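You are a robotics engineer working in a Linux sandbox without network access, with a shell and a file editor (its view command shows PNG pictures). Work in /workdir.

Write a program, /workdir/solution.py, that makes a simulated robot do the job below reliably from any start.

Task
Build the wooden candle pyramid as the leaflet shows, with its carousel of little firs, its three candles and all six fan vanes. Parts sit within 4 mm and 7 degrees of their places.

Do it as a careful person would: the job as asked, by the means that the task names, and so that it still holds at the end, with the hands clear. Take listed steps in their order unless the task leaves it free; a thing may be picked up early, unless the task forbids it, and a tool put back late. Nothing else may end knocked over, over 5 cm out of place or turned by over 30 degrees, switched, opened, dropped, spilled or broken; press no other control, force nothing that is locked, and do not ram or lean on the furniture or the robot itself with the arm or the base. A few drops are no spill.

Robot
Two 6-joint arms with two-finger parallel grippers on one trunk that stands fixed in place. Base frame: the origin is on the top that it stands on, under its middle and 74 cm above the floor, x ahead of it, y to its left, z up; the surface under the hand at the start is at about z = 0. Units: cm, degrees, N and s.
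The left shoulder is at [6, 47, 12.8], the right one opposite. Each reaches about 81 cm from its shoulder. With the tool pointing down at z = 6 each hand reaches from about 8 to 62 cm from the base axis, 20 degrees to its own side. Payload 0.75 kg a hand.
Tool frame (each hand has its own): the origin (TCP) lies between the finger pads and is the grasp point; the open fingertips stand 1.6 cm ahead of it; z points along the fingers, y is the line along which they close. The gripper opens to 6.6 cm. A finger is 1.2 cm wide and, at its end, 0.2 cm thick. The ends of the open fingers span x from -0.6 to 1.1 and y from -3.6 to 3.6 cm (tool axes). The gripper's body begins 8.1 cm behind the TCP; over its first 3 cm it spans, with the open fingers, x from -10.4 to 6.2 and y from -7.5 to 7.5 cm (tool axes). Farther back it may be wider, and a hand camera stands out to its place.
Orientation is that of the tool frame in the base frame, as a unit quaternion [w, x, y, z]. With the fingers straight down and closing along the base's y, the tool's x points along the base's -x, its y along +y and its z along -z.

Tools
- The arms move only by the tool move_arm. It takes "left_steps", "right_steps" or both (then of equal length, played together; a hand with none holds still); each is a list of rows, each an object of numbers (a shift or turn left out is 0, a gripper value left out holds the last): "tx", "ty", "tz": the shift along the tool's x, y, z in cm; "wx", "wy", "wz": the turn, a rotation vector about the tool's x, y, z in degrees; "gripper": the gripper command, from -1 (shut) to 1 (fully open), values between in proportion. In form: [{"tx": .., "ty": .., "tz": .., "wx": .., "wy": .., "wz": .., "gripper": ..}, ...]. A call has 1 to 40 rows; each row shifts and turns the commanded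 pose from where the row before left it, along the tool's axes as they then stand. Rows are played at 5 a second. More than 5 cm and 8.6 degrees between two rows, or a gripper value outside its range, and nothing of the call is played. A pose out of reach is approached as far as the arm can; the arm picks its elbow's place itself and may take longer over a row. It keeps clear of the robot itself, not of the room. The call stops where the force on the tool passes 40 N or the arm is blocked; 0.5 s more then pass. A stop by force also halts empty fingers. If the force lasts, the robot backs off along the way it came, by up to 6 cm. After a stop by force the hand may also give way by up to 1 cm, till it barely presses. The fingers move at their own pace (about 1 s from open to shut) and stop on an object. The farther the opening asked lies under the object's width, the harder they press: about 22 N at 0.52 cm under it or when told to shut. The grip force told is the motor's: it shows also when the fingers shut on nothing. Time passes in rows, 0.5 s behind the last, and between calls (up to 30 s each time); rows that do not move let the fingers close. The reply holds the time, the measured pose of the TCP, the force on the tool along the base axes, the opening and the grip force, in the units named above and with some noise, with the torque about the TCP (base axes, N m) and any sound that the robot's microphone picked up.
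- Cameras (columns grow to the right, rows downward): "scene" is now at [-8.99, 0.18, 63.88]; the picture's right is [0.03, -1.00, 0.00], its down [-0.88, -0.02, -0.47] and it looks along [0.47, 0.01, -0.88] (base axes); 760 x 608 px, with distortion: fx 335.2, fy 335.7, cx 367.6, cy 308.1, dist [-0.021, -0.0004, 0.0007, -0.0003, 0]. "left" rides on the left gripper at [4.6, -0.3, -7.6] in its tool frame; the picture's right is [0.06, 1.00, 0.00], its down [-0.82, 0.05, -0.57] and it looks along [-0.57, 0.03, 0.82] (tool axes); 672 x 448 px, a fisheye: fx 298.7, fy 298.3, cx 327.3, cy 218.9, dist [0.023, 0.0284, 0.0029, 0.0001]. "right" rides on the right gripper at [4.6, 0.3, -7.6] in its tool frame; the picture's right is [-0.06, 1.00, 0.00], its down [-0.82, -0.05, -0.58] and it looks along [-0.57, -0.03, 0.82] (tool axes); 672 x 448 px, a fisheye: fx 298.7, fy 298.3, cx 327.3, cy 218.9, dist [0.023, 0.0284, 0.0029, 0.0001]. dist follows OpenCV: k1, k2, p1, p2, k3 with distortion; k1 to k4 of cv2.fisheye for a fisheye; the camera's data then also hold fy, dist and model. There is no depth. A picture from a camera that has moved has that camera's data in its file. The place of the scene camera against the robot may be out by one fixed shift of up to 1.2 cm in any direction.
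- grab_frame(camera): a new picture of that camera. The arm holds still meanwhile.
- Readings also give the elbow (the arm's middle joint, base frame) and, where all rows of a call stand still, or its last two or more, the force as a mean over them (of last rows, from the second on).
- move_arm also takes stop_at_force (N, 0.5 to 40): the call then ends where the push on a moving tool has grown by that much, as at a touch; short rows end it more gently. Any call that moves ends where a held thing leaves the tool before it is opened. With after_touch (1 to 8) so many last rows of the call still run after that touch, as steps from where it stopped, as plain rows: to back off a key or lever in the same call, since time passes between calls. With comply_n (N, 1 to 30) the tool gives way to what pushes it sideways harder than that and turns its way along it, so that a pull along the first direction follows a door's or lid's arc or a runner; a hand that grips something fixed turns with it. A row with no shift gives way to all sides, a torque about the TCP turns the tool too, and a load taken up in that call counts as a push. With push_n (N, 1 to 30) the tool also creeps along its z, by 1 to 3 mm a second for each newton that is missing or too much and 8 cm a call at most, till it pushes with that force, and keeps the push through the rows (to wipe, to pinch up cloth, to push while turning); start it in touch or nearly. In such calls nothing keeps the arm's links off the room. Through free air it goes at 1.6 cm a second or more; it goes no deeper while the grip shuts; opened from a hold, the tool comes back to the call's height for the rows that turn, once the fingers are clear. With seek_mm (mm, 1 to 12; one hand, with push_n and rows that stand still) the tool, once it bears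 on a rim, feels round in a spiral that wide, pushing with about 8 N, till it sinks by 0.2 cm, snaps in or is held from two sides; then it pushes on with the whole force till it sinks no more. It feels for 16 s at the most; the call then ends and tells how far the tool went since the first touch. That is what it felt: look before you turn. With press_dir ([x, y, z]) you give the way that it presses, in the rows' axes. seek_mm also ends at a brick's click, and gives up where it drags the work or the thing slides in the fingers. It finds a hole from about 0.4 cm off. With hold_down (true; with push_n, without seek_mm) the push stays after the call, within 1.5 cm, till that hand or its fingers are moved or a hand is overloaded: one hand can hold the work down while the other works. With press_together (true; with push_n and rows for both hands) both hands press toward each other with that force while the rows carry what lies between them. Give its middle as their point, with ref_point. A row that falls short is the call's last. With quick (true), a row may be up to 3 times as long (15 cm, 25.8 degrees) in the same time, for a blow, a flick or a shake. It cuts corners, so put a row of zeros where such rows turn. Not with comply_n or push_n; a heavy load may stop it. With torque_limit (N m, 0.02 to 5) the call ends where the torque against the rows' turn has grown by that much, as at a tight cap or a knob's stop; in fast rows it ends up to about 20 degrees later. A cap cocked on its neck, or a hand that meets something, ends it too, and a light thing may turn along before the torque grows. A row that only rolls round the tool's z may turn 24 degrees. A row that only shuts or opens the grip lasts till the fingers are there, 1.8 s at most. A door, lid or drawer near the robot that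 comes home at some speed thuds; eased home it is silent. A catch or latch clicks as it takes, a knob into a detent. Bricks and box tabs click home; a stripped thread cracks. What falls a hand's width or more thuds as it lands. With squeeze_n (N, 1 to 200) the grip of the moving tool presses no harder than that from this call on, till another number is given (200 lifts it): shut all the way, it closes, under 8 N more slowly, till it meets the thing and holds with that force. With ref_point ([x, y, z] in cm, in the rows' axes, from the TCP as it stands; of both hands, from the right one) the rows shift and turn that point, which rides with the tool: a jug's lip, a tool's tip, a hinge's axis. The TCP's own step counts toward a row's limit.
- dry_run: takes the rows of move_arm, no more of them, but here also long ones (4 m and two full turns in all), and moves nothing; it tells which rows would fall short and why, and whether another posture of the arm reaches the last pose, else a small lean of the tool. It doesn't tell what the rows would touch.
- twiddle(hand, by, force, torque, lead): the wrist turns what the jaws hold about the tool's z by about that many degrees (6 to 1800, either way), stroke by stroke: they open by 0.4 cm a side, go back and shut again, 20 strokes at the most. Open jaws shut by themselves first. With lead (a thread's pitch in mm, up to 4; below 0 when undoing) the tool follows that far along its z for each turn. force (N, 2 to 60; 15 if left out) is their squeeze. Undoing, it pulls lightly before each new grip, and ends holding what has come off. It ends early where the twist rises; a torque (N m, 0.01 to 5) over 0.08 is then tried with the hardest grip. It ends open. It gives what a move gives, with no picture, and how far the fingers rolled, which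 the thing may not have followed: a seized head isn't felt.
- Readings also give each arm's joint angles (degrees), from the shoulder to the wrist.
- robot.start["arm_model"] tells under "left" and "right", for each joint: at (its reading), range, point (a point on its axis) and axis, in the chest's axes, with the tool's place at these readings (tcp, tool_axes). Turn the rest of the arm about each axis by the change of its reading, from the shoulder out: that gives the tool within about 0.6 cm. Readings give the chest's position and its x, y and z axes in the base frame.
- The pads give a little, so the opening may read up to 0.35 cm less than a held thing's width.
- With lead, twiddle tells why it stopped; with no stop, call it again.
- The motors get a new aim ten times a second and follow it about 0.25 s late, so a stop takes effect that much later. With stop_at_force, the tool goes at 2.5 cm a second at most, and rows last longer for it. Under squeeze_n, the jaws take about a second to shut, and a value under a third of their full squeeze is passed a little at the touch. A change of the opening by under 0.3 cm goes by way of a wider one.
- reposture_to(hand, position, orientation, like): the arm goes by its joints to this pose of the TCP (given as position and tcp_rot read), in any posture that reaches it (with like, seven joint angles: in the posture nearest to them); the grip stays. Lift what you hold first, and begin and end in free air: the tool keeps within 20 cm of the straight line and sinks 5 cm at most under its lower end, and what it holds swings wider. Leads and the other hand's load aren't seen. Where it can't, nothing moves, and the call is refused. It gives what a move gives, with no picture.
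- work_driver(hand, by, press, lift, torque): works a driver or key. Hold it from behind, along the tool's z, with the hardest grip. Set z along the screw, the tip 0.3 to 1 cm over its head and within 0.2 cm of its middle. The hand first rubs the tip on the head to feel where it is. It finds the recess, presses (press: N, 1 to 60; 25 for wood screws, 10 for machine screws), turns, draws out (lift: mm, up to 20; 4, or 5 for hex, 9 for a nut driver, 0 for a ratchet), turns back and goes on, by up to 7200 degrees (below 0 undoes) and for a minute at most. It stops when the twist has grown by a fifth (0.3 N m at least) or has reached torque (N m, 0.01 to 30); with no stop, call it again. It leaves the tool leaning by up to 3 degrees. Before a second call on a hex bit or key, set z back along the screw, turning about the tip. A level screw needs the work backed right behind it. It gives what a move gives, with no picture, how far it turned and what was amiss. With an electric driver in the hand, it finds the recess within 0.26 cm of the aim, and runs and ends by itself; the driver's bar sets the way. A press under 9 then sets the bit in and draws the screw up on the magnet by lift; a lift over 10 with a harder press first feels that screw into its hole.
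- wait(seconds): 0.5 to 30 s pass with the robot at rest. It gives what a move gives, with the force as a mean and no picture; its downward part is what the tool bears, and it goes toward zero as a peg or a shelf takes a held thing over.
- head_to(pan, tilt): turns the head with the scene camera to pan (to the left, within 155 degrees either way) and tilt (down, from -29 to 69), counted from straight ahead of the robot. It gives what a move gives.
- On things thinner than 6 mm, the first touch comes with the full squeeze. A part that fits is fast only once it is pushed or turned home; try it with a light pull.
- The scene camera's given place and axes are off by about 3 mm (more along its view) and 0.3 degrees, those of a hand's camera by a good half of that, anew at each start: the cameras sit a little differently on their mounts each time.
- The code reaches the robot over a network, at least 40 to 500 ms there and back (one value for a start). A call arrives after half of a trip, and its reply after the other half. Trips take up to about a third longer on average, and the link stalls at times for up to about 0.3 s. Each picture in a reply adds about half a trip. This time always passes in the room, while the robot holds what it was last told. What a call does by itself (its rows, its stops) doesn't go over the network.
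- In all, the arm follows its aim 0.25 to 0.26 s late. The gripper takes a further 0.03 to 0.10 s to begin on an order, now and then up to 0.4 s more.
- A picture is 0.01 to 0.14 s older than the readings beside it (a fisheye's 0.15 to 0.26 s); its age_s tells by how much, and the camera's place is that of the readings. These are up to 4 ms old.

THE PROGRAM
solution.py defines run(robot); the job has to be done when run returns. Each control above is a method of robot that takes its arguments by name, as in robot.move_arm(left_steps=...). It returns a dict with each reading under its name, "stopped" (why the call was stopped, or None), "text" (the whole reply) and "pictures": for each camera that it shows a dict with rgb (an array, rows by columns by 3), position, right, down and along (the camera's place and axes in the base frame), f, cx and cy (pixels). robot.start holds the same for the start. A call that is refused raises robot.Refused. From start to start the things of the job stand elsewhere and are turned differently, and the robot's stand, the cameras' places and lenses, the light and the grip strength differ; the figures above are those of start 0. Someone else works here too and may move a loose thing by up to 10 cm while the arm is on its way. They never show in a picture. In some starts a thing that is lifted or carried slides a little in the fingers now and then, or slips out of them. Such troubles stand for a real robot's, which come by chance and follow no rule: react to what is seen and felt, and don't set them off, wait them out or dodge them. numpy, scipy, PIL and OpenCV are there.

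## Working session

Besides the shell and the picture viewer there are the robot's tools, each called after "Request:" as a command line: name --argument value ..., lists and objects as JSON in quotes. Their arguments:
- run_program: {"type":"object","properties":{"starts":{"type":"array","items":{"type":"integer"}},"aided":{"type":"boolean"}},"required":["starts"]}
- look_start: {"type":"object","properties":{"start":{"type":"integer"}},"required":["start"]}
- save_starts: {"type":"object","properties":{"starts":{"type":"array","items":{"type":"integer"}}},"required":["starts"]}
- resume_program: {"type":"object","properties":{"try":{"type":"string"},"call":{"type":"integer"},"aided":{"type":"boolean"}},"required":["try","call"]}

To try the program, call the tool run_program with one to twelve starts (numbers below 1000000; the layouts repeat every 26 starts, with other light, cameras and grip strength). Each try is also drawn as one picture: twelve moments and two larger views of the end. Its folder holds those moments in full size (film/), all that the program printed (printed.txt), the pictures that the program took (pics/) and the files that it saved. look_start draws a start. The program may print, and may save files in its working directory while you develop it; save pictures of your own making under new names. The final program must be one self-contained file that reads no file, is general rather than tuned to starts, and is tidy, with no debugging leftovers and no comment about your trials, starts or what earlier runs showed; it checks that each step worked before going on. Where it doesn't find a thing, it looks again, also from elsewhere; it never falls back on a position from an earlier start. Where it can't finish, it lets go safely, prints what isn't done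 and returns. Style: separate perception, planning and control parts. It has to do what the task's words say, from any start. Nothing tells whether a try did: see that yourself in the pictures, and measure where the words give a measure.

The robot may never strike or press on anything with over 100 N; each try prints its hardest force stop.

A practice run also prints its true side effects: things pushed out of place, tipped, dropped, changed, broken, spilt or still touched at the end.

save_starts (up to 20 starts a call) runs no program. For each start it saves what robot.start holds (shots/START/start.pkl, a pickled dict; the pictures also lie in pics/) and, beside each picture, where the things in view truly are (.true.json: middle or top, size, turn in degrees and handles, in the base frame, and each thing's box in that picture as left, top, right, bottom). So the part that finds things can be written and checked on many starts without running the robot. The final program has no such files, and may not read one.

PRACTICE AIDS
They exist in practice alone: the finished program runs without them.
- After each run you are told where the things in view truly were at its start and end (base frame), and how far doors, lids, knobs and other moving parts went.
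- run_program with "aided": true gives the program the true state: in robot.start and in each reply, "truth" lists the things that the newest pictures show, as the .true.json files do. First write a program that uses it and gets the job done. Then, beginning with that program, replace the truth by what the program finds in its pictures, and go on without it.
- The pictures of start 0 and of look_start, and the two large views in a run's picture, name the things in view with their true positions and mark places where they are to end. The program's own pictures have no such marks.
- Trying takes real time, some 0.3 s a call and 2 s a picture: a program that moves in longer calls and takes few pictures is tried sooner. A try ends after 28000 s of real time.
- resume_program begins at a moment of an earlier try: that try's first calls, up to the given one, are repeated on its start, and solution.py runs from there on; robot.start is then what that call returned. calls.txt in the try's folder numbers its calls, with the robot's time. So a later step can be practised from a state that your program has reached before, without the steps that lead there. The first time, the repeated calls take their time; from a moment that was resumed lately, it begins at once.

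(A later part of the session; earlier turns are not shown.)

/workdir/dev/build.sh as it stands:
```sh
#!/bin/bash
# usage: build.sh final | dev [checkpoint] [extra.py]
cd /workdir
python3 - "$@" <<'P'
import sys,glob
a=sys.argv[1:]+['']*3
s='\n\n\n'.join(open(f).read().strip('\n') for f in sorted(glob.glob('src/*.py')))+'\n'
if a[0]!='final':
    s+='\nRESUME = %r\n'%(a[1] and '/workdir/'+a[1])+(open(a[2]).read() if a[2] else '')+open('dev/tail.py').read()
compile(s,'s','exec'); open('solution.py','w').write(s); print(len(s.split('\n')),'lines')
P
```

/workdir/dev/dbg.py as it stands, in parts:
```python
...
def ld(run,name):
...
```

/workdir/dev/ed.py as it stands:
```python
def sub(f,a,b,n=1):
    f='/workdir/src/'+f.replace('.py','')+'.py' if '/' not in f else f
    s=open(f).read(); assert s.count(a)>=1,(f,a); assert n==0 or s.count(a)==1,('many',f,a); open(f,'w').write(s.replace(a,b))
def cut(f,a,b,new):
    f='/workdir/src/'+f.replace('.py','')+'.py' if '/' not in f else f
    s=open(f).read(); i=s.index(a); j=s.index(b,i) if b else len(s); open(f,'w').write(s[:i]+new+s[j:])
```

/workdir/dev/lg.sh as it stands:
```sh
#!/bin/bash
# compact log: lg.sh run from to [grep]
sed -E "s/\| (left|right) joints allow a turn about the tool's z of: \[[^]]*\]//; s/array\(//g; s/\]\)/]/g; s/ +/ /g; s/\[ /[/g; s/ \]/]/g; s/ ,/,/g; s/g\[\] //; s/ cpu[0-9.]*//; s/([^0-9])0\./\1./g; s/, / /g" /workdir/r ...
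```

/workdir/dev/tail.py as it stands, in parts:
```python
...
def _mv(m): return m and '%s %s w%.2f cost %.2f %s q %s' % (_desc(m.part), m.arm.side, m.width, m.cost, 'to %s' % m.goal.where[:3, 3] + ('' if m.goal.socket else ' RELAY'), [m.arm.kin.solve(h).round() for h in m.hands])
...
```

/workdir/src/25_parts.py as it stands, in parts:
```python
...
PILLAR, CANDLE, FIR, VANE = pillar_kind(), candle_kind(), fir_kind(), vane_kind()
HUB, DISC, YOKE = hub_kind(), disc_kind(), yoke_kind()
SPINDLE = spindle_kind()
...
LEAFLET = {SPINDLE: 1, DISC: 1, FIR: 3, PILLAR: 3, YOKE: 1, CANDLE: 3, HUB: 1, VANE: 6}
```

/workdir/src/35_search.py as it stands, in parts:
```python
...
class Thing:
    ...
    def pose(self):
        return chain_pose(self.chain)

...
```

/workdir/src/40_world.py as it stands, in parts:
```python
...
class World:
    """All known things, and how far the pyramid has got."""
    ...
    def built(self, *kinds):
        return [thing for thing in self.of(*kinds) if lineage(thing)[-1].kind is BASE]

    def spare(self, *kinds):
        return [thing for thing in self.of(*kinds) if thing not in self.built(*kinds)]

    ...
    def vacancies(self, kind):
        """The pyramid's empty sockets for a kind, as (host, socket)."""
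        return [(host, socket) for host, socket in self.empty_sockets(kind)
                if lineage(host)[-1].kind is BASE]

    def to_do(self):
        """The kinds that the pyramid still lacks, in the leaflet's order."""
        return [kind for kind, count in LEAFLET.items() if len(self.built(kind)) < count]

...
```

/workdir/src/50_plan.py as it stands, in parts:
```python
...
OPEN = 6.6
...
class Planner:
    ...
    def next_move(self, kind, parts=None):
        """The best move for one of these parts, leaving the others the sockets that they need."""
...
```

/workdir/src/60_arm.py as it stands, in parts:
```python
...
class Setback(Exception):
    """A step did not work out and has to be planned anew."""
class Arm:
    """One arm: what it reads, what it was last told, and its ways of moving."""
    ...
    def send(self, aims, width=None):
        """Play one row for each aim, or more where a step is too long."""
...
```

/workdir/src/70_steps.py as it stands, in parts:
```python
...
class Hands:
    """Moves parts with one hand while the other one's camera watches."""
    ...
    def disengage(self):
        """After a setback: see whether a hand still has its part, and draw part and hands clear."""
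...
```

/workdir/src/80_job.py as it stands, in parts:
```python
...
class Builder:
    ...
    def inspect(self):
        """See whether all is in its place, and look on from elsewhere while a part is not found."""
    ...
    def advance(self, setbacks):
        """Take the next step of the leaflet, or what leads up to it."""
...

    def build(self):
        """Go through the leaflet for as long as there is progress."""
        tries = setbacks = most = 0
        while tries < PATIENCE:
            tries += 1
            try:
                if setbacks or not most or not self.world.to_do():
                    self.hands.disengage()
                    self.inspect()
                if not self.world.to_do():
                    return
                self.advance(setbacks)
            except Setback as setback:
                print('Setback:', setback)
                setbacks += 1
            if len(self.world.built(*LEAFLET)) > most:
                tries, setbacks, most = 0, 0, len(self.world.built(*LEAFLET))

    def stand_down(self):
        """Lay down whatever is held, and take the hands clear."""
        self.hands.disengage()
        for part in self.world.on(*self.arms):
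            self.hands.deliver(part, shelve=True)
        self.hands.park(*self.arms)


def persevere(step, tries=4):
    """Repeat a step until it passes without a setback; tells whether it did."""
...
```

```bash
cd /workdir/dev; cat > e.py <<'E'
from ed import *
cut('80_job','''    def build(self):''','''    def stand_down(self):''','''    def proceed(self, setbacks):
        """Go on by a step, with a look at everything at the outset, after a setback and at the end."""
        if setbacks or not self.world.built(*LEAFLET):
            self.hands.disengage()
            self.inspect()
        if self.world.to_do():
            self.advance(setbacks)
        if not self.world.to_do():
            self.inspect()

    def build(self):
        """Go through the leaflet for as long as there is progress."""
        tries = setbacks = most = 0
        while tries < PATIENCE:
            worked = persevere(lambda: self.proceed(setbacks), 1)
            if worked and not self.world.to_do():
                return
            if len(self.world.built(*LEAFLET)) > most:
                tries, setbacks, most = 0, 0, len(self.world.built(*LEAFLET))
            tries, setbacks = tries + 1, setbacks + (not worked)

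''')
E
python3 e.py; cat > x_drop.py <<'E'
# practice only: lets parts fall, to exercise the recovery
_KINDS_TO_DO = list(LEAFLET)
_only = [None]; _plan = {}; _rng = np.random.default_rng(); _armed = [0]
_todo = World.to_do
World.to_do = lambda s: [k for k in _todo(s) if _only[0] in (None, k)]
_build = Builder.build
def _b(s):
    global PATIENCE
    PATIENCE = 6; _plan.clear(); _armed[0] = 0
    for k in _KINDS_TO_DO:
        if _rng.random() < _CHANCE.get(k, 1): _plan[k] = int(_rng.integers(LEAFLET[k]))
    for k in _KINDS_TO_DO:
        if s.world.vacancies(k) and (k is not YOKE or len(s.world.built(PILLAR, SPINDLE)) == 4):
            _only[0] = k; t0 = _S['t']; _build(s); print('==', k.name, 'FAILED' if s.world.to_do() else 'ok', '%.0fs' % (_S['t'] - t0))
    _only[0] = None
Builder.build = _b
_pick = Hands.pick
def _p(s, move):
    _pick(s, move)
    part = move.part
    if _plan.get(part.kind) == len(s.world.built(part.kind)):
        del _plan[part.kind]; _armed[0] = part.host
Hands.pick = _p
_follow = Arm.follow
def _f(s, path, width=None, free=True):
    if _armed[0] is not s: return _follow(s, path, width, free)
    _armed[0] = 0; i = 1 if _rng.random() < 0.5 else int(_rng.integers(1, len(path) - 2))
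    _follow(s, path[:i], width, free); s.send([s.aim] * 3, min(s.width + 1.2, OPEN)); s.send([s.aim], OPEN)
    raise Setback('test drop %s' % s.pose[:3, 3].round())
Arm.follow = _f
_adv = Builder.advance
def _advance(s, k):
    if _S['t'] > 1500: raise RuntimeError('time cap')
    _adv(s, k)
Builder.advance = _advance
_CHANCE = {}
E
cat x_drop.py > x_d1.py; echo "_KINDS_TO_DO = [PILLAR, CANDLE, SPINDLE]" >> x_d1.py; cd ..; dev/build.sh dev "" dev/x_d1.py; cd dev; cat > e.py <<'E'
from dbg import *
for run,ck,kind in (('015_start270','ck0355',CANDLE),('015_start264','ck0044',SPINDLE),('015_start260','ck0214',PILLAR)):
    B=ld(run,ck); P=B.planner
    t=time.time(); m=P.next_move(kind,[t for t in B.world.spare(kind) if not t.socket]); print(load._mv(m),time.time()-t)
E
OMP_NUM_THREADS=1 python3 e.py; OMP_NUM_THREADS=1 python3 mock.py 3 | tail -5
```

```text
2760 lines
candle@[48.13 10.83  0.7 ] tilt89.9 yaw-178 left w1.40 cost 8.58 to [33.56 -1.12  2.04] q [array([-50.,  44.,  75.,  21.,  51., 115.]), array([ -81.,   57.,   64.,   73.,   79., -120.])] 3.219302177429199
spindle@[ 55.51 -17.55   0.4 ] tilt90.0 yaw-12 right w0.80 cost 7.15 to [30.07  7.27  0.41] q [array([35., 54., 53., -0., 72., 49.]), array([  45.,   74.,   35.,   88.,   96., -109.])] 1.2469091415405273
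pillar@[ 22.8  -21.59   0.8 ] tilt90.0 yaw39 right w1.60 cost 4.04 to [30.78 -0.13  0.73] q [array([50., 37., 87.,  5., 76., 12.]), array([ 83.,  62.,  54., -66.,  92., 119.])] 1.0591533184051514
3 true todo ['spindle', 'disc', 'fir', 'pillar', 'yoke', 'candle', 'hub', 'vane'] pics 2 cpu 0 /workdir/src/80_job.py", line 141, in run;     if persevere(builder.prepare):;        ~~~~~~~~~^^^^^^^^^^^^^^^^^;   File "/workdir/src/80_job.py", line 132, in persevere;     step();     ~~~~^^;   File "/workdir/src/80_job.py", line 49, in prepare;     views += self.calibrate(arm, views);              ~~~~~~~~~~~~~~^^^^^^^^^^^^;   File "/workdir/src/80_job.py", line 60, in calibrate;     if self.e
```

```bash
cd /workdir/dev; cat mock.py | head -80
```

```text
# flat-shaded stand-in for the robot, to test the program's logic offline
import os,sys
from load import *
import load
KINDS={k.name:k for k in (*LEAFLET,*RACKS,BASE,MAT,SURROUNDINGS)}
COL=np.zeros((256,3)); COL[:]=(205,198,180)
for p,c in {HOLE:(25,20,15),WALNUT:(85,58,38),BRASS:(150,118,50),BEECH:(200,160,105),GREEN:(32,52,28),NAVY:(36,36,58),RED:(130,32,28),WHITE:(232,222,198),BLACK:(30,29,27),FELT:(78,82,94),CLUTTER:(120,120,110)}.items(): COL[p]=c
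class Fake:
    Refused=type('Refused',(Exception,),{})
    def __init__(s,n,events=None):
        s.start=pickle.load(open(f'/workdir/shots/{n}/start.pkl','rb')); s.rd={k:v for k,v in s.start.items() if k not in('pictures','arm_model')}
        s.arms={k:Arm(s,k,s.rd) for k in('left','right')}; w=s.w=World(); s.rng=np.random.default_rng(n); s.pics=0; s.events=events
        for nm,p,h,k in pickle.load(open(f'/workdir/dev/layouts/layout{n}.pkl','rb')): w.things.append(Thing(KINDS[nm],p))
        t=json.load(open(glob.glob(f'/workdir/shots/{n}/pics/*scene*.true.json')[0])); t=t['things'] if isinstance(t,dict) else t
        if not w.of(HUB): w.things.append(Thing(HUB,pose([*t[4]['centre'][:2],0])))
        for k in (FIR,VANE,CANDLE,PILLAR,YOKE,DISC):
            while w.missing(k)>0:
                x=Thing(k,np.eye(4)); x.put(Planner([],w).free_spots(x)[-1]@k.rests[0],ON_TABLE); w.things.append(x)
        s.head=camera_pose(s.start['pictures']['scene'])
    def reply(s,dt): s.rd['t']+=dt; return dict(s.rd,stopped=None,text='')
    def head_to(s,pan,tilt):
        s.head=pose(s.head[:3,3],rot(pan*Z)@rot(tilt*Y)@np.array([[0,0,1],[-1,0,0],[0,-1,0.]])); return s.reply(1)
    def move_arm(s,**k):
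        side='left' if 'left_steps' in k else 'right'; a=s.arms[side]; rows=k[side+'_steps']; assert 0<len(rows)<=40
        for r in rows:
            st=np.array([r.get(n,0) for n in('tx','ty','tz','wx','wy','wz')]); assert np.linalg.norm(st[:3])<=5 and np.linalg.norm(st[3:])<=8.6
            p=nudged(a.read,st); s.rd[side+'_position']=p[:3,3]; s.rd[side+'_tcp_rot']=np.roll(Rotation.from_matrix(p[:3,:3]).as_quat(),1)
            if 'gripper' in r:
                wd=(r['gripper']+1)*3.3
                if wd==0:
                    for t in s.w.of(*LEAFLET):
                        d,g=min(((np.linalg.norm(apply(p,g.pad)-apply(t.pose,g.frame[:3,3]))+(t.kind is VANE)*(1-abs((t.pose@g.frame)[:3,1]@p[:3,1])),g) for g in t.kind.grips),key=lambda x:x[0])
                        if d<.8:
                            wd=g.width-.1; q=t.pose
                            if t.kind is VANE:
                                y=(q@g.frame)[:3,1]; q=pivot(apply(q,g.frame[:3,3]),rotvec(swing(y,p[:3,1]*np.sign(y@p[:3,1]))))@q
                            t.put(q,ON_TABLE,a)
                else:
                    for t in s.w.on(a): s.drop(t)
                s.rd[side+'_gripper_width']=wd
        if s.events: s.events(s,a,rows)
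        return s.reply(.2*len(rows)+.7)
    def drop(s,t):
        q=t.pose
        for h,so in s.w.vacancies(t.kind):
            home=nearest_twin(h.pose@so.pose,q,ROUND if so.turns else t.kind.symmetry)
            if near(home,q,1.2,10): return t.put(home,ON_TABLE,h,so)
        rest=min(t.kind.rests,key=lambda r:angle_between(r[2,:3],q[2,:3]) if t.kind is VANE else abs(r[2,2]-q[2,2]))
        if t.kind is VANE and angle_between(rest[2,:3],q[2,:3])>22 and q[2,2]<0: rest=t.kind.rests[0]
        ax=0 if t.kind is VANE or rest[2,2]>.99 else 2
        n=turn((heading(q[:3,ax])-heading(rest[:3,ax]))*Z)@rest; t.put(shifted(n,(t.middle-apply(n,t.shape.middle))*(1,1,0)),ON_TABLE)
    def grab_frame(s,camera): s.pics+=1; return s.reply(.2)
def oracle(r,n):
    def twin(t): return min(r.w.of(t.kind),key=lambda x:np.linalg.norm(x.middle-t.middle))
    def look(s,arm=None): s.robot.grab_frame(camera='x'); v=type('V',(),{})(); v.trim=Link(np.eye(4)); return v
    def discover(s,v):
        w=s.world
        if not w.of(BASE):
            for nm,p,h,k in pickle.load(open(f'/workdir/dev/layouts/layout{n}.pkl','rb')):
                host=w.of(KINDS[h])[0] if h else None
                w.things.append(Thing(KINDS[nm],p,ON_TABLE,host,host.kind.sockets[k] if k is not None else None))
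        for t in r.w.things:
            if w.missing(t.kind)>0 and all(np.linalg.norm(x.middle-t.middle)>1 for x in w.of(t.kind)): w.things.append(Thing(t.kind,t.pose))
    def measure(s,vs,ts,*a):
        out=[]
        for t in ts:
            x=twin(t); ok=np.linalg.norm(x.middle-t.middle)<(3 if a else 2); out.append(.7*ok)
            if ok: t.link.pose=inverse(chain_pose(t.chain[:-1]))@nudged(nearest_twin(x.pose,t.pose,t.kind.symmetry),r.rng.normal(size=6)*(.01,.01,.01,.1,.1,.1))
        return out
    Eyes.look=look; Eyes.discover=discover; Eyes.review=lambda s,v,*a:s.discover(v) or []; Eyes.measure=measure; Eyes.confirm=lambda s,v,t:s.measure([v],[t],1)[0]>0
    Eyes.register=lambda *a:True; Eyes.calibrate=lambda *a:0; load.support=lambda x:1
def one(n,events=None):
    d=f'/workdir/runs/mock_{n}'; os.system('rm -rf '+d); os.makedirs(d); os.chdir(d)
    load.RESUME=''; exec(open('/workdir/dev/tail.py').read(),load.__dict__)
    if os.environ.get('EXTRA'): exec(open('/workdir/'+os.environ['EXTRA']).read(),load.__dict__)
    if not os.environ.get('DUMP'): load._dump=lambda n,o,f=load._dump:'route' in n and f(n,o)
    load.PATIENCE=4; Arm.lag=lambda s,j:np.full(6,1e-3)
    r=Fake(n,events); oracle(r,n); t0=time.time(); import io,contextlib; o=io.StringIO()
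    with contextlib.redirect_stdout(o): load.run(r)
    print(n,'true todo',[k.name for k in r.w.to_do()],'pics',r.pics,'cpu %d'%(time.time()-t0),o.getvalue().replace('\n','; ').replace('Setback: the','')[:400],flush=True)
```

Request:
run_program --starts '[260,261,262,263,264,265,266,268,269,270]' --aided true

```text
start 260: the program ran to its end; ended at 1147 s after 538 calls; force stops 0; side effects: none; picture: runs/016_start260/film.png
truly, at the start (base frame, cm): pyramid base middle [33.8, 5.5, 1.8], turned -90.0 degrees; spindle middle [40.2, -8.5, 9.4], turned -92.0 degrees; carousel disc middle [21.5, -26.5, 1.4], turned 58.0 degrees; three-armed yoke middle [54.8, -25.0, 1.4], turned 1.0 degrees; fan hub middle [35.4, -16.6, 2.4], turned -5.0 degrees; little fir middle [18.6, 20.8, 2.7], turned -80.0 degrees; pillar middle [24.1, -7.9, 7.4], turned -92.0 degrees; pyramid candle middle [40.5, 21.5, 3.9], turned -90.0 degrees; little fir middle [47.9, 17.3, 2.7], turned 69.0 degrees; pillar middle [29.4, -8.1, 7.4], turned -92.0 degrees; pyramid candle middle [45.8, 21.5, 3.9], turned -90.0 degrees; little fir middle [47.6, 0.9, 2.7], turned -24.0 degrees; pillar middle [34.7, -8.2, 7.4], turned -92.0 degrees; pyramid candle middle [51.1, 21.5, 3.9], turned -90.0 degrees; fan vane middle [22.5, 41.3, 0.7], turned -32.0 degrees; fan vane middle [13.6, -8.6, 0.7], turned -103.0 degrees
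truly, at the end (base frame, cm): pyramid base middle [33.8, 5.5, 1.8], turned -90.0 degrees; spindle middle [33.8, 5.5, 9.2], turned 115.0 degrees; carousel disc middle [21.5, -26.5, 1.4], turned 58.0 degrees; three-armed yoke middle [54.8, -25.0, 1.4], turned 1.0 degrees; fan hub middle [35.5, -17.1, 2.4], turned -4.0 degrees; little fir middle [18.6, 20.8, 2.7], turned -80.0 degrees; pillar middle [40.4, 5.5, 6.8], turned -93.0 degrees; pyramid candle middle [25.5, 5.5, 5.3], turned 11.0 degrees; little fir middle [47.9, 17.3, 2.7], turned 69.0 degrees; pillar middle [30.5, -0.2, 6.8], turned -134.0 degrees; pyramid candle middle [38.0, 12.7, 5.3], turned 144.0 degrees; little fir middle [47.6, 0.9, 2.7], turned -24.0 degrees; pillar middle [30.5, 11.2, 6.8], turned -61.0 degrees; pyramid candle middle [49.9, 20.4, 5.3], turned -86.0 degrees; fan vane middle [22.5, 41.3, 0.7], turned -32.0 degrees; fan vane middle [13.6, -8.6, 0.7], turned -103.0 degrees
Setback: test drop [30. -7. 11.]
== pillar ok 187s
Setback: test drop [50. 21. 13.]
Setback: the candle is not where it was
Setback: no candle is found that can be taken
Setback: the candle is not where it was
Setback: no candle is found that can be taken
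== candle FAILED 439s
Setback: test drop [40. -8. 16.]
Setback: the spindle is far from where it was meant to be
Setback: the spindle is far from where it was meant to be
Setback: the spindle cannot be taken as it lies
== spindle ok 435s
Not fitted: 1 x disc, 3 x fir, 1 x yoke, 1 x candle, 1 x hub, 6 x vane
calls 538 t 1146.8

start 261: the program ran to its end; ended at 1123 s after 431 calls; force stops 0; side effects: none; picture: runs/016_start261/film.png
truly, at the start (base frame, cm): pyramid base middle [32.5, 5.4, 1.8], turned -89.0 degrees; spindle middle [42.7, -12.7, 9.4], turned -90.0 degrees; carousel disc middle [16.7, -19.3, 1.4], turned 103.0 degrees; three-armed yoke middle [45.1, -25.4, 1.4], turned -106.0 degrees; fan hub middle [48.6, -2.6, 2.4], turned 3.0 degrees; little fir middle [50.7, 7.4, 2.7], turned 23.0 degrees; pillar middle [26.6, -12.5, 7.4], turned -90.0 degrees; pyramid candle middle [39.5, 19.6, 3.9], turned -94.0 degrees; little fir middle [17.0, 36.5, 2.7], turned 127.0 degrees; pillar middle [31.9, -12.5, 7.4], turned -90.0 degrees; pyramid candle middle [44.8, 19.2, 3.9], turned -94.0 degrees; little fir middle [18.1, 0.2, 2.7], turned -130.0 degrees; pillar middle [37.2, -12.5, 7.4], turned -90.0 degrees; pyramid candle middle [50.1, 18.8, 3.9], turned -94.0 degrees; fan vane middle [16.3, 26.4, 0.7], turned -94.0 degrees; fan vane middle [11.4, 9.5, 0.7], turned -93.0 degrees
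truly, at the end (base frame, cm): pyramid base middle [32.4, 5.2, 1.8], turned -89.0 degrees; spindle middle [32.4, 5.2, 9.2], turned 131.0 degrees; carousel disc middle [16.7, -19.3, 1.4], turned 103.0 degrees; three-armed yoke middle [45.2, -25.6, 1.4], turned -106.0 degrees; fan hub middle [48.6, -2.6, 2.4], turned 3.0 degrees; little fir middle [50.7, 7.4, 2.7], turned 23.0 degrees; pillar middle [29.0, 10.8, 6.8], turned 101.0 degrees; pyramid candle middle [13.9, -6.1, 0.7], turned -101.0 degrees; little fir middle [17.0, 36.5, 2.7], turned 127.0 degrees; pillar middle [29.3, -0.5, 6.8], turned -73.0 degrees; pyramid candle middle [36.5, 12.5, 5.3], turned -148.0 degrees; little fir middle [18.1, 0.2, 2.7], turned -130.0 degrees; pillar middle [39.0, 5.4, 6.8], turned -59.0 degrees; pyramid candle middle [24.2, 5.0, 5.3], turned -108.0 degrees; fan vane middle [16.3, 26.4, 0.7], turned -94.0 degrees; fan vane middle [11.4, 9.5, 0.7], turned -93.0 degrees
Setback: test drop [39.  5. 14.]
Setback: the pillar cannot be taken as it lies
Setback: the pillar cannot be taken as it lies
Setback: the pillar cannot be taken as it lies
== pillar ok 419s
Setback: test drop [39. 18. 11.]
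Setback: the candle is not where it was
Setback: the candle is not where it was
Setback: the candle is not where it was
Setback: no candle is found that can be taken
== candle FAILED 403s
Setback: test drop [ 43. -12.  16.]
== spindle ok 207s
Not fitted: 1 x disc, 3 x fir, 1 x yoke, 1 x candle, 1 x hub, 6 x vane
calls 431 t 1122.6

start 262: the program ran to its end; ended at 833 s after 434 calls; force stops 0; side effects: none; picture: runs/016_start262/film.png
truly, at the start (base frame, cm): pyramid base middle [36.7, 6.2, 1.8], turned -90.0 degrees; spindle middle [34.3, -13.2, 9.4], turned -95.0 degrees; carousel disc middle [22.4, -22.1, 1.4], turned -177.0 degrees; three-armed yoke middle [48.3, -25.8, 1.4], turned -86.0 degrees; fan hub middle [42.9, -11.7, 2.4], turned -68.0 degrees; little fir middle [19.0, 42.9, 2.7], turned -9.0 degrees; pillar middle [18.3, -11.6, 7.4], turned -95.0 degrees; pyramid candle middle [39.1, 21.6, 3.9], turned -90.0 degrees; little fir middle [18.4, 34.4, 2.7], turned 166.0 degrees; pillar middle [23.5, -12.0, 7.4], turned -95.0 degrees; pyramid candle middle [44.4, 21.7, 3.9], turned -90.0 degrees; little fir middle [16.7, 17.6, 2.7], turned -55.0 degrees; pillar middle [28.8, -12.5, 7.4], turned -95.0 degrees; pyramid candle middle [49.7, 21.7, 3.9], turned -90.0 degrees; fan vane middle [15.5, 5.9, 0.7], turned -141.0 degrees; fan vane middle [29.8, 35.4, 2.6], turned 90.0 degrees
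truly, at the end (base frame, cm): pyramid base middle [36.7, 6.2, 1.8], turned -90.0 degrees; spindle middle [43.3, -5.7, 0.4], turned -47.0 degrees; carousel disc middle [22.4, -22.1, 1.4], turned -177.0 degrees; three-armed yoke middle [48.3, -25.8, 1.4], turned -86.0 degrees; fan hub middle [42.9, -11.8, 2.4], turned -68.0 degrees; little fir middle [19.0, 42.9, 2.7], turned -9.0 degrees; pillar middle [43.4, 6.1, 6.8], turned -82.0 degrees; pyramid candle middle [41.0, 13.3, 5.3], turned -171.0 degrees; little fir middle [18.4, 34.4, 2.7], turned 166.0 degrees; pillar middle [33.4, 0.5, 6.8], turned -97.0 degrees; pyramid candle middle [28.5, 6.2, 5.3], turned -122.0 degrees; little fir middle [16.7, 17.6, 2.7], turned -55.0 degrees; pillar middle [33.5, 11.9, 6.8], turned -122.0 degrees; pyramid candle middle [48.7, 25.9, 0.7], turned 74.0 degrees; fan vane middle [15.5, 5.9, 0.7], turned -141.0 degrees; fan vane middle [29.8, 35.4, 2.6], turned 90.0 degrees
Setback: test drop [ 25. -10.  11.]
== pillar ok 168s
Setback: test drop [49. 20. 10.]
Setback: no candle is found that can be taken
Setback: no candle is found that can be taken
Setback: no candle is found that can be taken
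Setback: no candle is found that can be taken
Setback: no candle is found that can be taken
== candle FAILED 371s
Setback: test drop [ 35. -11.  15.]
Setback: the spindle is not where it was
Setback: the spindle cannot be taken as it lies
Setback: no spindle is found that can be taken
Setback: no spindle is found that can be taken
Setback: no spindle is found that can be taken
== spindle FAILED 209s
Not fitted: 1 x spindle, 1 x disc, 3 x fir, 1 x yoke, 1 x candle, 1 x hub, 6 x vane
calls 434 t 833.0

start 263: the program ran to its end; ended at 682 s after 332 calls; force stops 0; side effects: none; picture: runs/016_start263/film.png
truly, at the start (base frame, cm): pyramid base middle [36.1, 5.6, 1.8], turned -95.0 degrees; spindle middle [37.2, -12.4, 9.4], turned -91.0 degrees; carousel disc middle [32.2, -23.4, 1.4], turned -151.0 degrees; three-armed yoke middle [49.1, -26.4, 1.4], turned 180.0 degrees; fan hub middle [44.3, -10.8, 2.4], turned -77.0 degrees; little fir middle [15.2, 1.8, 2.7], turned 118.0 degrees; pillar middle [21.2, -12.1, 7.4], turned -91.0 degrees; pyramid candle middle [34.6, 22.4, 3.9], turned -86.0 degrees; little fir middle [37.4, 44.6, 2.7], turned 150.0 degrees; pillar middle [26.5, -12.1, 7.4], turned -91.0 degrees; pyramid candle middle [39.8, 22.8, 3.9], turned -86.0 degrees; little fir middle [17.3, 10.1, 2.7], turned -5.0 degrees; pillar middle [31.8, -12.2, 7.4], turned -91.0 degrees; pyramid candle middle [45.1, 23.2, 3.9], turned -86.0 degrees; fan vane middle [3.9, 22.9, 0.7], turned 92.0 degrees; fan vane middle [22.5, 47.2, 0.7], turned -165.0 degrees
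truly, at the end (base frame, cm): pyramid base middle [37.0, 1.4, 1.8], turned -78.0 degrees; spindle middle [42.1, 2.0, 2.4], turned 73.0 degrees; carousel disc middle [32.2, -23.4, 1.4], turned -151.0 degrees; three-armed yoke middle [49.1, -26.4, 1.4], turned 180.0 degrees; fan hub middle [44.3, -10.8, 2.4], turned -77.0 degrees; little fir middle [15.2, 1.8, 2.7], turned 118.0 degrees; pillar middle [43.5, 2.9, 6.8], turned -69.0 degrees; pyramid candle middle [39.5, 9.3, 5.3], turned -155.0 degrees; little fir middle [37.4, 44.6, 2.7], turned 150.0 degrees; pillar middle [32.6, 6.3, 6.8], turned -93.0 degrees; pyramid candle middle [42.6, -4.7, 5.3], turned -16.0 degrees; little fir middle [17.3, 10.1, 2.7], turned -5.0 degrees; pillar middle [35.0, -4.9, 6.8], turned -93.0 degrees; pyramid candle middle [28.9, -0.3, 5.3], turned -27.0 degrees; fan vane middle [3.9, 22.9, 0.7], turned 92.0 degrees; fan vane middle [22.5, 47.2, 0.7], turned -165.0 degrees
Setback: test drop [32.  0. 11.]
== pillar ok 184s
Setback: test drop [45. 23. 10.]
Setback: the candle is not where it was
== candle ok 198s
Setback: test drop [ 37. -12.  16.]
Setback: the spindle is far from where it was meant to be
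Setback: a spindle is not in its place
Setback: a pillar is not in its place
Setback: the spindle is not where it was
Setback: the spindle is not where it was
== spindle FAILED 211s
Not fitted: 1 x spindle, 1 x disc, 3 x fir, 1 x yoke, 1 x hub, 6 x vane
calls 332 t 682.2

start 264: the program ran to its end; ended at 612 s after 302 calls; force stops 0; side effects: none; picture: runs/016_start264/film.png
truly, at the start (base frame, cm): pyramid base middle [29.2, 7.1, 1.8], turned 92.0 degrees; spindle middle [39.9, -9.3, 9.4], turned -85.0 degrees; carousel disc middle [22.1, -25.0, 1.4], turned 139.0 degrees; three-armed yoke middle [44.5, -23.9, 1.4], turned 82.0 degrees; fan hub middle [47.7, -10.3, 2.4], turned -172.0 degrees; little fir middle [15.0, -3.2, 2.7], turned 85.0 degrees; pillar middle [23.8, -10.6, 7.4], turned -85.0 degrees; pyramid candle middle [39.0, 21.9, 3.9], turned -87.0 degrees; little fir middle [15.3, 20.6, 2.7], turned -13.0 degrees; pillar middle [29.1, -10.1, 7.4], turned -85.0 degrees; pyramid candle middle [44.3, 22.2, 3.9], turned -87.0 degrees; little fir middle [50.3, 12.7, 2.7], turned -110.0 degrees; pillar middle [34.4, -9.7, 7.4], turned -85.0 degrees; pyramid candle middle [49.6, 22.5, 3.9], turned -87.0 degrees; fan vane middle [24.5, 35.4, 2.6], turned 90.0 degrees; fan vane middle [4.6, 28.0, 0.7], turned -118.0 degrees
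truly, at the end (base frame, cm): pyramid base middle [29.3, 7.1, 1.8], turned 92.0 degrees; spindle middle [29.3, 7.1, 9.2], turned -41.0 degrees; carousel disc middle [22.1, -25.0, 1.4], turned 139.0 degrees; three-armed yoke middle [44.5, -23.9, 1.4], turned 82.0 degrees; fan hub middle [47.7, -10.3, 2.4], turned -172.0 degrees; little fir middle [15.0, -3.2, 2.7], turned 85.0 degrees; pillar middle [22.7, 7.0, 6.8], turned -48.0 degrees; pyramid candle middle [25.3, -0.2, 5.3], turned -2.0 degrees; little fir middle [15.3, 20.6, 2.7], turned -13.0 degrees; pillar middle [32.5, 13.0, 6.8], turned 17.0 degrees; pyramid candle middle [24.9, 14.2, 5.3], turned -148.0 degrees; little fir middle [50.3, 12.7, 2.7], turned -110.0 degrees; pillar middle [32.8, 1.4, 6.8], turned -99.0 degrees; pyramid candle middle [37.6, 7.3, 5.3], turned 151.0 degrees; fan vane middle [24.5, 35.4, 2.6], turned 90.0 degrees; fan vane middle [4.6, 28.0, 0.7], turned -118.0 degrees
Setback: test drop [30. -8. 11.]
== pillar ok 194s
Setback: test drop [28.  1. 12.]
Setback: the candle is not where it was
== candle ok 223s
Setback: test drop [40. -8. 15.]
== spindle ok 108s
Not fitted: 1 x disc, 3 x fir, 1 x yoke, 1 x hub, 6 x vane
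calls 302 t 611.5

start 265: the program ran to its end; ended at 610 s after 316 calls; force stops 0; side effects: none; picture: runs/016_start265/film.png
truly, at the start (base frame, cm): pyramid base middle [40.7, 5.7, 1.8], turned 178.0 degrees; spindle middle [31.6, -12.5, 9.4], turned -100.0 degrees; carousel disc middle [25.6, -23.4, 1.4], turned 179.0 degrees; three-armed yoke middle [44.4, -24.1, 1.4], turned -94.0 degrees; fan hub middle [47.2, -10.3, 2.4], turned -92.0 degrees; little fir middle [14.8, 1.0, 2.7], turned 108.0 degrees; pillar middle [15.8, -9.7, 7.4], turned -100.0 degrees; pyramid candle middle [40.4, 21.5, 3.9], turned -90.0 degrees; little fir middle [20.0, 18.0, 2.7], turned 174.0 degrees; pillar middle [21.0, -10.6, 7.4], turned -100.0 degrees; pyramid candle middle [45.7, 21.5, 3.9], turned -90.0 degrees; little fir middle [50.9, 44.9, 2.7], turned 50.0 degrees; pillar middle [26.2, -11.4, 7.4], turned -100.0 degrees; pyramid candle middle [51.0, 21.5, 3.9], turned -90.0 degrees; fan vane middle [20.4, 42.4, 0.7], turned 149.0 degrees; fan vane middle [66.3, 38.2, 0.7], turned 66.0 degrees
truly, at the end (base frame, cm): pyramid base middle [40.7, 5.7, 1.8], turned 178.0 degrees; spindle middle [40.7, 5.7, 9.2], turned 108.0 degrees; carousel disc middle [25.6, -23.5, 1.4], turned 179.0 degrees; three-armed yoke middle [44.4, -24.1, 1.4], turned -94.0 degrees; fan hub middle [47.2, -10.3, 2.4], turned -92.0 degrees; little fir middle [14.8, 1.0, 2.7], turned 108.0 degrees; pillar middle [35.1, 9.2, 6.8], turned -173.0 degrees; pyramid candle middle [41.0, 14.0, 5.3], turned -121.0 degrees; little fir middle [20.0, 18.0, 2.7], turned 174.0 degrees; pillar middle [46.6, 8.8, 6.8], turned -88.0 degrees; pyramid candle middle [47.8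, 1.4, 5.3], turned 175.0 degrees; little fir middle [50.9, 44.9, 2.7], turned 50.0 degrees; pillar middle [40.6, -0.9, 6.8], turned -93.0 degrees; pyramid candle middle [33.5, 1.8, 5.3], turned -72.0 degrees; fan vane middle [20.4, 42.4, 0.7], turned 149.0 degrees; fan vane middle [66.3, 38.2, 0.7], turned 66.0 degrees
Setback: test drop [15. -9. 13.]
== pillar ok 214s
Setback: test drop [47. 20. 20.]
== candle ok 170s
Setback: test drop [ 31. -11.  16.]
Setback: the fingers missed the spindle
Setback: the fingers missed the spindle
== spindle ok 139s
Not fitted: 1 x disc, 3 x fir, 1 x yoke, 1 x hub, 6 x vane
calls 316 t 610.1

start 266: the program ran to its end; ended at 563 s after 271 calls; force stops 0; side effects: none; picture: runs/016_start266/film.png
truly, at the start (base frame, cm): pyramid base middle [19.4, 5.3, 1.8], turned 96.0 degrees; spindle middle [35.2, -10.9, 9.4], turned -94.0 degrees; carousel disc middle [25.4, -25.3, 1.4], turned -146.0 degrees; three-armed yoke middle [49.8, -25.8, 1.4], turned 169.0 degrees; fan hub middle [43.0, -9.7, 2.4], turned -93.0 degrees; little fir middle [12.2, 28.6, 2.7], turned 140.0 degrees; pillar middle [19.2, -9.5, 7.4], turned -94.0 degrees; pyramid candle middle [34.4, 20.1, 3.9], turned -91.0 degrees; little fir middle [20.8, 44.7, 2.7], turned 39.0 degrees; pillar middle [24.5, -10.0, 7.4], turned -94.0 degrees; pyramid candle middle [39.7, 20.1, 3.9], turned -91.0 degrees; little fir middle [13.0, 22.2, 2.7], turned 61.0 degrees; pillar middle [29.8, -10.4, 7.4], turned -94.0 degrees; pyramid candle middle [45.0, 20.0, 3.9], turned -91.0 degrees; fan vane middle [1.0, 25.1, 0.7], turned -98.0 degrees; fan vane middle [24.0, 33.7, 2.6], turned 91.0 degrees
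truly, at the end (base frame, cm): pyramid base middle [19.1, 5.0, 1.8], turned 98.0 degrees; spindle middle [19.1, 4.9, 9.2], turned -148.0 degrees; carousel disc middle [25.4, -25.3, 1.4], turned -146.0 degrees; three-armed yoke middle [49.8, -25.8, 1.4], turned 169.0 degrees; fan hub middle [43.0, -9.7, 2.4], turned -93.0 degrees; little fir middle [12.2, 28.6, 2.7], turned 140.0 degrees; pillar middle [21.6, 11.1, 6.8], turned -37.0 degrees; pyramid candle middle [14.0, 11.5, 5.3], turned -143.0 degrees; little fir middle [20.8, 44.7, 2.7], turned 39.0 degrees; pillar middle [12.6, 4.1, 6.8], turned -172.0 degrees; pyramid candle middle [27.3, 6.1, 5.3], turned 137.0 degrees; little fir middle [13.0, 22.2, 2.7], turned 61.0 degrees; pillar middle [23.1, -0.3, 6.8], turned -83.0 degrees; pyramid candle middle [15.9, -2.7, 5.3], turned 38.0 degrees; fan vane middle [1.0, 25.1, 0.7], turned -98.0 degrees; fan vane middle [24.0, 33.7, 2.6], turned 91.0 degrees
Setback: test drop [19. -8. 12.]
Setback: the pillar is far from where it was meant to be
== pillar ok 216s
Setback: test drop [33. 21.  9.]
== candle ok 150s
Setback: test drop [ 34. -10.  16.]
== spindle ok 104s
Not fitted: 1 x disc, 3 x fir, 1 x yoke, 1 x hub, 6 x vane
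calls 271 t 563.1

start 268: the program ran to its end; ended at 609 s after 289 calls; force stops 0; side effects: none; picture: runs/016_start268/film.png
truly, at the start (base frame, cm): pyramid base middle [36.1, 3.9, 1.8], turned -86.0 degrees; spindle middle [42.2, -10.9, 9.4], turned -88.0 degrees; carousel disc middle [13.3, -22.2, 1.4], turned -91.0 degrees; three-armed yoke middle [38.0, -24.8, 1.4], turned -78.0 degrees; fan hub middle [49.1, -11.1, 2.4], turned -99.0 degrees; little fir middle [16.2, -8.8, 2.7], turned 132.0 degrees; pillar middle [26.2, -11.3, 7.4], turned -88.0 degrees; pyramid candle middle [41.2, 19.7, 3.9], turned -98.0 degrees; little fir middle [27.8, 14.9, 0.9], turned 157.0 degrees; pillar middle [31.5, -11.2, 7.4], turned -88.0 degrees; pyramid candle middle [46.4, 19.0, 3.9], turned -98.0 degrees; little fir middle [14.8, 18.4, 2.7], turned 148.0 degrees; pillar middle [36.8, -11.0, 7.4], turned -88.0 degrees; pyramid candle middle [51.7, 18.3, 3.9], turned -98.0 degrees; fan vane middle [12.3, 0.2, 0.7], turned 175.0 degrees; fan vane middle [29.3, 34.3, 0.7], turned 172.0 degrees
truly, at the end (base frame, cm): pyramid base middle [36.1, 3.9, 1.8], turned -86.0 degrees; spindle middle [3.7, -16.7, 0.4], turned -79.0 degrees; carousel disc middle [13.3, -22.2, 1.4], turned -91.0 degrees; three-armed yoke middle [38.0, -24.9, 1.4], turned -78.0 degrees; fan hub middle [49.1, -11.1, 2.4], turned -99.0 degrees; little fir middle [16.2, -8.8, 2.7], turned 132.0 degrees; pillar middle [42.7, 4.3, 6.8], turned -89.0 degrees; pyramid candle middle [39.8, 11.3, 5.3], turned -146.0 degrees; little fir middle [27.8, 14.9, 0.9], turned 157.0 degrees; pillar middle [32.5, -1.4, 6.8], turned -102.0 degrees; pyramid candle middle [27.8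, 3.4, 5.3], turned 64.0 degrees; little fir middle [14.8, 18.4, 2.7], turned 148.0 degrees; pillar middle [32.5, 9.5, 6.8], turned 24.0 degrees; pyramid candle middle [40.7, -3.0, 5.3], turned -148.0 degrees; fan vane middle [12.3, 0.2, 0.7], turned 175.0 degrees; fan vane middle [29.3, 34.3, 0.7], turned 172.0 degrees
Setback: test drop [ 37. -10.  13.]
== pillar ok 188s
Setback: test drop [45. 18. 10.]
== candle ok 173s
Setback: test drop [ 42. -11.  17.]
Setback: the spindle is far from where it was meant to be
Setback: the spindle is far from where it was meant to be
Setback: a pillar is not in its place
Setback: the spindle is far from where it was meant to be
== spindle FAILED 155s
Not fitted: 1 x spindle, 1 x disc, 3 x fir, 1 x pillar, 1 x yoke, 1 x hub, 6 x vane
calls 289 t 608.9

start 269: the program ran to its end; ended at 980 s after 518 calls; force stops 0; side effects: none; picture: runs/016_start269/film.png
truly, at the start (base frame, cm): pyramid base middle [32.3, 4.1, 1.8], turned -92.0 degrees; spindle middle [49.0, -10.2, 9.4], turned -86.0 degrees; carousel disc middle [26.7, -23.6, 1.4], turned 152.0 degrees; three-armed yoke middle [41.7, -26.3, 1.4], turned 91.0 degrees; fan hub middle [48.6, 3.7, 2.4], turned 82.0 degrees; little fir middle [15.4, 22.3, 0.9], turned -131.0 degrees; pillar middle [33.0, -11.3, 7.4], turned -86.0 degrees; pyramid candle middle [38.5, 21.2, 3.9], turned -90.0 degrees; little fir middle [15.3, 24.5, 2.7], turned -10.0 degrees; pillar middle [38.3, -10.9, 7.4], turned -86.0 degrees; pyramid candle middle [43.8, 21.2, 3.9], turned -90.0 degrees; little fir middle [15.3, 13.5, 2.7], turned 105.0 degrees; pillar middle [43.6, -10.5, 7.4], turned -86.0 degrees; pyramid candle middle [49.1, 21.2, 3.9], turned -90.0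 degrees; fan vane middle [24.5, 35.4, 2.6], turned 90.0 degrees; fan vane middle [29.8, 35.4, 2.6], turned 90.0 degrees
truly, at the end (base frame, cm): pyramid base middle [32.3, 4.0, 1.8], turned -92.0 degrees; spindle middle [32.3, 4.0, 9.2], turned -17.0 degrees; carousel disc middle [26.7, -23.6, 1.4], turned 152.0 degrees; three-armed yoke middle [41.7, -26.3, 1.4], turned 91.0 degrees; fan hub middle [48.6, 3.7, 2.4], turned 82.0 degrees; little fir middle [15.4, 22.3, 0.9], turned -131.0 degrees; pillar middle [38.9, 3.8, 6.8], turned -73.0 degrees; pyramid candle middle [36.7, 11.0, 5.3], turned -170.0 degrees; little fir middle [15.3, 24.5, 2.7], turned -10.0 degrees; pillar middle [29.2, 9.8, 6.8], turned -66.0 degrees; pyramid candle middle [24.0, 4.3, 5.3], turned -123.0 degrees; little fir middle [15.3, 13.5, 2.7], turned 105.0 degrees; pillar middle [28.8, -1.6, 6.8], turned -156.0 degrees; pyramid candle middle [11.4, -17.4, 0.7], turned -66.0 degrees; fan vane middle [24.5, 35.4, 2.6], turned 90.0 degrees; fan vane middle [29.8, 35.4, 2.6], turned 90.0 degrees
Setback: test drop [36. -6. 12.]
Setback: the pillar cannot be taken as it lies
== pillar ok 207s
Setback: test drop [24.  4. 18.]
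Setback: no candle is found that can be taken
Setback: no candle is found that can be taken
Setback: no candle is found that can be taken
Setback: no candle is found that can be taken
== candle FAILED 480s
Setback: test drop [34.  2. 15.]
Setback: the spindle is far from where it was meant to be
== spindle ok 212s
Not fitted: 1 x disc, 3 x fir, 1 x yoke, 1 x candle, 1 x hub, 6 x vane
calls 518 t 979.5

start 270: the program ran to its end; ended at 576 s after 301 calls; force stops 0; side effects: none; picture: runs/016_start270/film.png
truly, at the start (base frame, cm): pyramid base middle [29.4, 6.0, 1.8], turned -93.0 degrees; spindle middle [42.4, -10.8, 9.4], turned -88.0 degrees; carousel disc middle [26.5, -27.4, 1.4], turned -15.0 degrees; three-armed yoke middle [46.0, -25.6, 1.4], turned -81.0 degrees; fan hub middle [45.6, -1.5, 2.4], turned -103.0 degrees; little fir middle [14.8, 6.5, 2.7], turned 135.0 degrees; pillar middle [26.3, -11.3, 7.4], turned -88.0 degrees; pyramid candle middle [40.7, 23.0, 3.9], turned -86.0 degrees; little fir middle [19.3, -8.0, 2.7], turned 82.0 degrees; pillar middle [31.6, -11.1, 7.4], turned -88.0 degrees; pyramid candle middle [45.9, 23.4, 3.9], turned -86.0 degrees; little fir middle [49.8, 16.3, 2.7], turned -159.0 degrees; pillar middle [36.9, -10.9, 7.4], turned -88.0 degrees; pyramid candle middle [51.2, 23.7, 3.9], turned -86.0 degrees; fan vane middle [15.9, 32.3, 0.7], turned -42.0 degrees; fan vane middle [30.2, 35.7, 2.6], turned 90.0 degrees
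truly, at the end (base frame, cm): pyramid base middle [29.4, 6.0, 1.8], turned -93.0 degrees; spindle middle [29.4, 5.9, 9.2], turned 47.0 degrees; carousel disc middle [26.5, -27.4, 1.4], turned -15.0 degrees; three-armed yoke middle [46.0, -25.6, 1.4], turned -81.0 degrees; fan hub middle [45.6, -1.5, 2.4], turned -103.0 degrees; little fir middle [14.8, 6.5, 2.7], turned 135.0 degrees; pillar middle [36.0, 5.7, 6.8], turned -63.0 degrees; pyramid candle middle [33.2, -1.4, 5.3], turned -154.0 degrees; little fir middle [19.3, -8.0, 2.7], turned 82.0 degrees; pillar middle [26.5, 11.9, 6.8], turned 32.0 degrees; pyramid candle middle [21.1, 6.5, 5.3], turned -136.0 degrees; little fir middle [49.8, 16.3, 2.7], turned -159.0 degrees; pillar middle [25.8, 0.5, 6.8], turned -44.0 degrees; pyramid candle middle [34.0, 13.0, 5.3], turned -153.0 degrees; fan vane middle [15.9, 32.3, 0.7], turned -42.0 degrees; fan vane middle [30.2, 35.7, 2.6], turned 90.0 degrees
Setback: test drop [31. -6. 12.]
Setback: stopped in row 18 (right hand): the held thing left the tool; the commanded pose is now the measured one
Setback: the pillar cannot be taken as it lies
== pillar ok 224s
Setback: test drop [45. 22.  8.]
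Setback: the candle is far from where it was meant to be
== candle ok 172s
Setback: test drop [42. -8. 16.]
== spindle ok 95s
Not fitted: 1 x disc, 3 x fir, 1 x yoke, 1 x hub, 6 x vane
calls 301 t 575.9
```

```bash
cd /workdir/dev; sed -i 's/Eyes.register=lambda \*a:True; Eyes.calibrate=lambda \*a:0;/Eyes.register=lambda *a,**k:True; Eyes.calibrate=lambda *a:0; Eyes.discord=lambda *a:0;/; s/Eyes.review=lambda s,v,\*a:/Eyes.review=lambda s,v,*a,**k:/' mock.py; for s in 263 268; do n=$(grep -m1 -n '===== spindle' ../runs/016_start$s/log.txt | sed -E 's/.*\[([0-9]+) .*/\1/'); echo "== $s"; ./lg.sh 016_start$s $((n+10)) 999 'SETBACK|plan|deliv|hold w|FORGET|discover|confirm|FITTED' | sed -E 's/ q \[.*//; s/ \| .*//' | cut -c1-130 | head -34; done
```

```text
== 263
[248 477s] SETBACK test drop [37. -12. 16.]
[254 485s] delivery spindle@[21.7 -37.69 17.64] tilt18.3 yaw82 right w.79 cost .03 to [35.93 5.8 .4]
[258 495s] hold w.74 moved in hand [-2.48 2.15 -.11 11.54 13.53 -.]
[258 495s] SETBACK the spindle is far from where it was meant to be
[264 511s] delivery spindle@[18.93 -39.88 18.3] tilt36.6 yaw87 right w.81 cost .04 to [35.95 5.79 .4]
[268 522s] hold w.69 moved in hand [-.29 1.2 .03 6.71 1.64 -.]
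[273 529s] hold w.69 moved in hand [.09 .58 .18 3.23 -.43 -.]
[278 534s] hold w.78 moved in hand [.43 .2 -.04 1.16 -2.35 -.]
[281 535s] hold w.76 moved in hand [.51 -.75 -.34 -4.05 -2.78 -.]
[284 537s] hold w.81 moved in hand [-.22 .93 .27 5.45 1.54 -.]
[288 542s] hold w.69 moved in hand [-.89 -.11 .28 -.85 4.77 -.]
[291 544s] hold w.71 moved in hand [-.28 .28 .19 1.66 1.68 -.]
[298 559s] confirm False spindle@[35.89 5.24 -.59] tilt4.0 yaw110 moved .00
[301 568s] confirm False spindle@[35.89 5.24 -.59] tilt4.0 yaw110 moved .00
[301 568s] FORGET spindle@[35.89 5.24 -.59] tilt4.0 yaw110
[301 568s] SETBACK a spindle is not in its place
[305 577s] confirm True pillar@[42.5 2.86 .73] tilt.2 yaw84 moved 2.01
[305 577s] confirm False pillar@[31.46 -.08 .75] tilt.0 yaw65 moved .00
[305 577s] confirm False pillar@[34.45 10.97 .72] tilt.4 yaw35 moved .00
[305 577s] discover ['spindle@[33.14 3.85 2.65] tilt89.8 yaw-14']
[308 588s] confirm True pillar@[33.66 -3.06 .74] tilt.8 yaw67 moved 3.79
[310 592s] confirm False pillar@[36.28 8.12 .73] tilt.4 yaw37 moved .00
[313 602s] confirm False pillar@[36.28 8.12 .73] tilt.4 yaw37 moved .00
[313 602s] FORGET pillar@[36.28 8.12 .73] tilt.4 yaw37
[313 602s] SETBACK a pillar is not in its place
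[317 611s] confirm True base@[37.01 1.43 .01] tilt.1 yaw72 moved 1.25
[317 611s] discover ['pillar@[32.58 6.33 .71] tilt.4 yaw72']
[317 611s] plan spindle@[33.14 3.85 2.65] tilt89.8 yaw-14 left w.80 cost 34.13 to [37.01 1.43 .41]
[319 625s] confirm True spindle@[37.71 -17.74 .4] tilt90.0 yaw88 moved 23.11
[319 625s] plan spindle@[37.71 -17.74 .4] tilt90.0 yaw88 right w.80 cost 9.40 to [37.01 1.43 .41]
[322 643s] confirm False spindle@[37.71 -17.74 .4] tilt90.0 yaw88 moved .00
[322 643s] FORGET spindle@[37.71 -17.74 .4] tilt90.0 yaw88
[322 643s] SETBACK the spindle is not where it was
[326 653s] discover ['spindle@[50.26 -.42 2.63] tilt87.6 yaw152']
== 268
[227 464s] SETBACK test drop [42. -11. 17.]
[233 473s] delivery spindle@[21.54 -37.58 17.44] tilt18.1 yaw82 right w.80 cost .00 to [35.82 3.96 .4]
[237 483s] hold w.72 moved in hand [-3. 2.21 .41 11.51 16.26 -.]
[237 483s] SETBACK the spindle is far from where it was meant to be
[243 499s] delivery spindle@[19.06 -40.37 19.13] tilt38.0 yaw89 right w.80 cost .22 to [35.86 3.92 .4]
[247 509s] hold w.68 moved in hand [-2.9 3.79 1.5 22.28 16.8 -.]
[247 509s] SETBACK the spindle is far from where it was meant to be
[253 524s] confirm False pillar@[32.93 -2.03 .76] tilt.2 yaw73 moved .00
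[256 532s] confirm False pillar@[32.93 -2.03 .76] tilt.2 yaw73 moved .00
[257 539s] FORGET pillar@[32.93 -2.03 .76] tilt.2 yaw73
[257 539s] SETBACK a pillar is not in its place
[271 559s] discover ['pillar@[30.59 -12.39 4.14] tilt97.4 yaw-65']
[271 559s] delivery spindle@[16.95 -41.57 23.18] tilt65.9 yaw105 right w.80 cost .38 to [35.86 3.89 .4]
[275 571s] hold w.68 moved in hand [-2.68 4.49 2.3 27.57 16.18 -.]
[275 571s] SETBACK the spindle is far from where it was meant to be
[281 589s] confirm False pillar@[30.59 -12.39 4.14] tilt97.4 yaw-65 moved .00
[281 589s] delivery spindle@[16.11 -41.08 28.81] tilt97.2 yaw125 right w.80 cost 19.36 to [-.59 -16.67 1.6] RELAY
[283 597s] hold w.68 moved in hand [-.06 -.06 -.28 2.26 2.43 -.]
[287 602s] confirm True spindle@[-3.72 -17.79 .39] tilt91.5 yaw103 moved 3.70
```

```bash
cd /workdir/dev; ./lg.sh 016_start268 190 257 'measure.*base@' | sed -E 's/TRUE.*//' | cut -c1-230 | tail -4; python3 dbg.py 016_start268 237 247 size=640 pad=0 cols=2
```

```text
[204 424s] measure ['candle@[27.65 3.66 4.] tilt.3 yaw173 .70' 'base@[35.85 3.98 .] tilt.0 yaw63 .64'] trims [[.07 .07 -.05 -.05 -.11 .23] [.02 -.03 -.09 -.03 -.01 .11]] 
[209 430s] measure ['candle@[27.54 3.43 2.04] tilt1.3 yaw173 .73' 'base@[35.83 3.95 .] tilt.0 yaw63 .67'] trims [[.12 .08 -.04 .08 -.25 .41] [.02 -.03 -.09 -.18 -.06 .08]] 
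[237 483s] measure ['spindle@[36.7 .64 6.44] tilt18.2 yaw115 .57' 'base@[35.86 3.92 .] tilt.1 yaw63 .59'] trims [[.04 -.06 -.09 -. -.2 -.15] [.11 .07 -.02 -.09 -.1 .28]] 
[247 509s] measure ['spindle@[34.78 -.54 6.5] tilt27.6 yaw119 .52' 'base@[35.86 3.89 .] tilt.1 yaw63 .60'] trims [[-. -.02 -.08 .02 -.05 -.1] [.07 .05 .01 -.16 -.08 .28]] 
237 [0.57 0.59]
247 [0.52 0.6 ]
```

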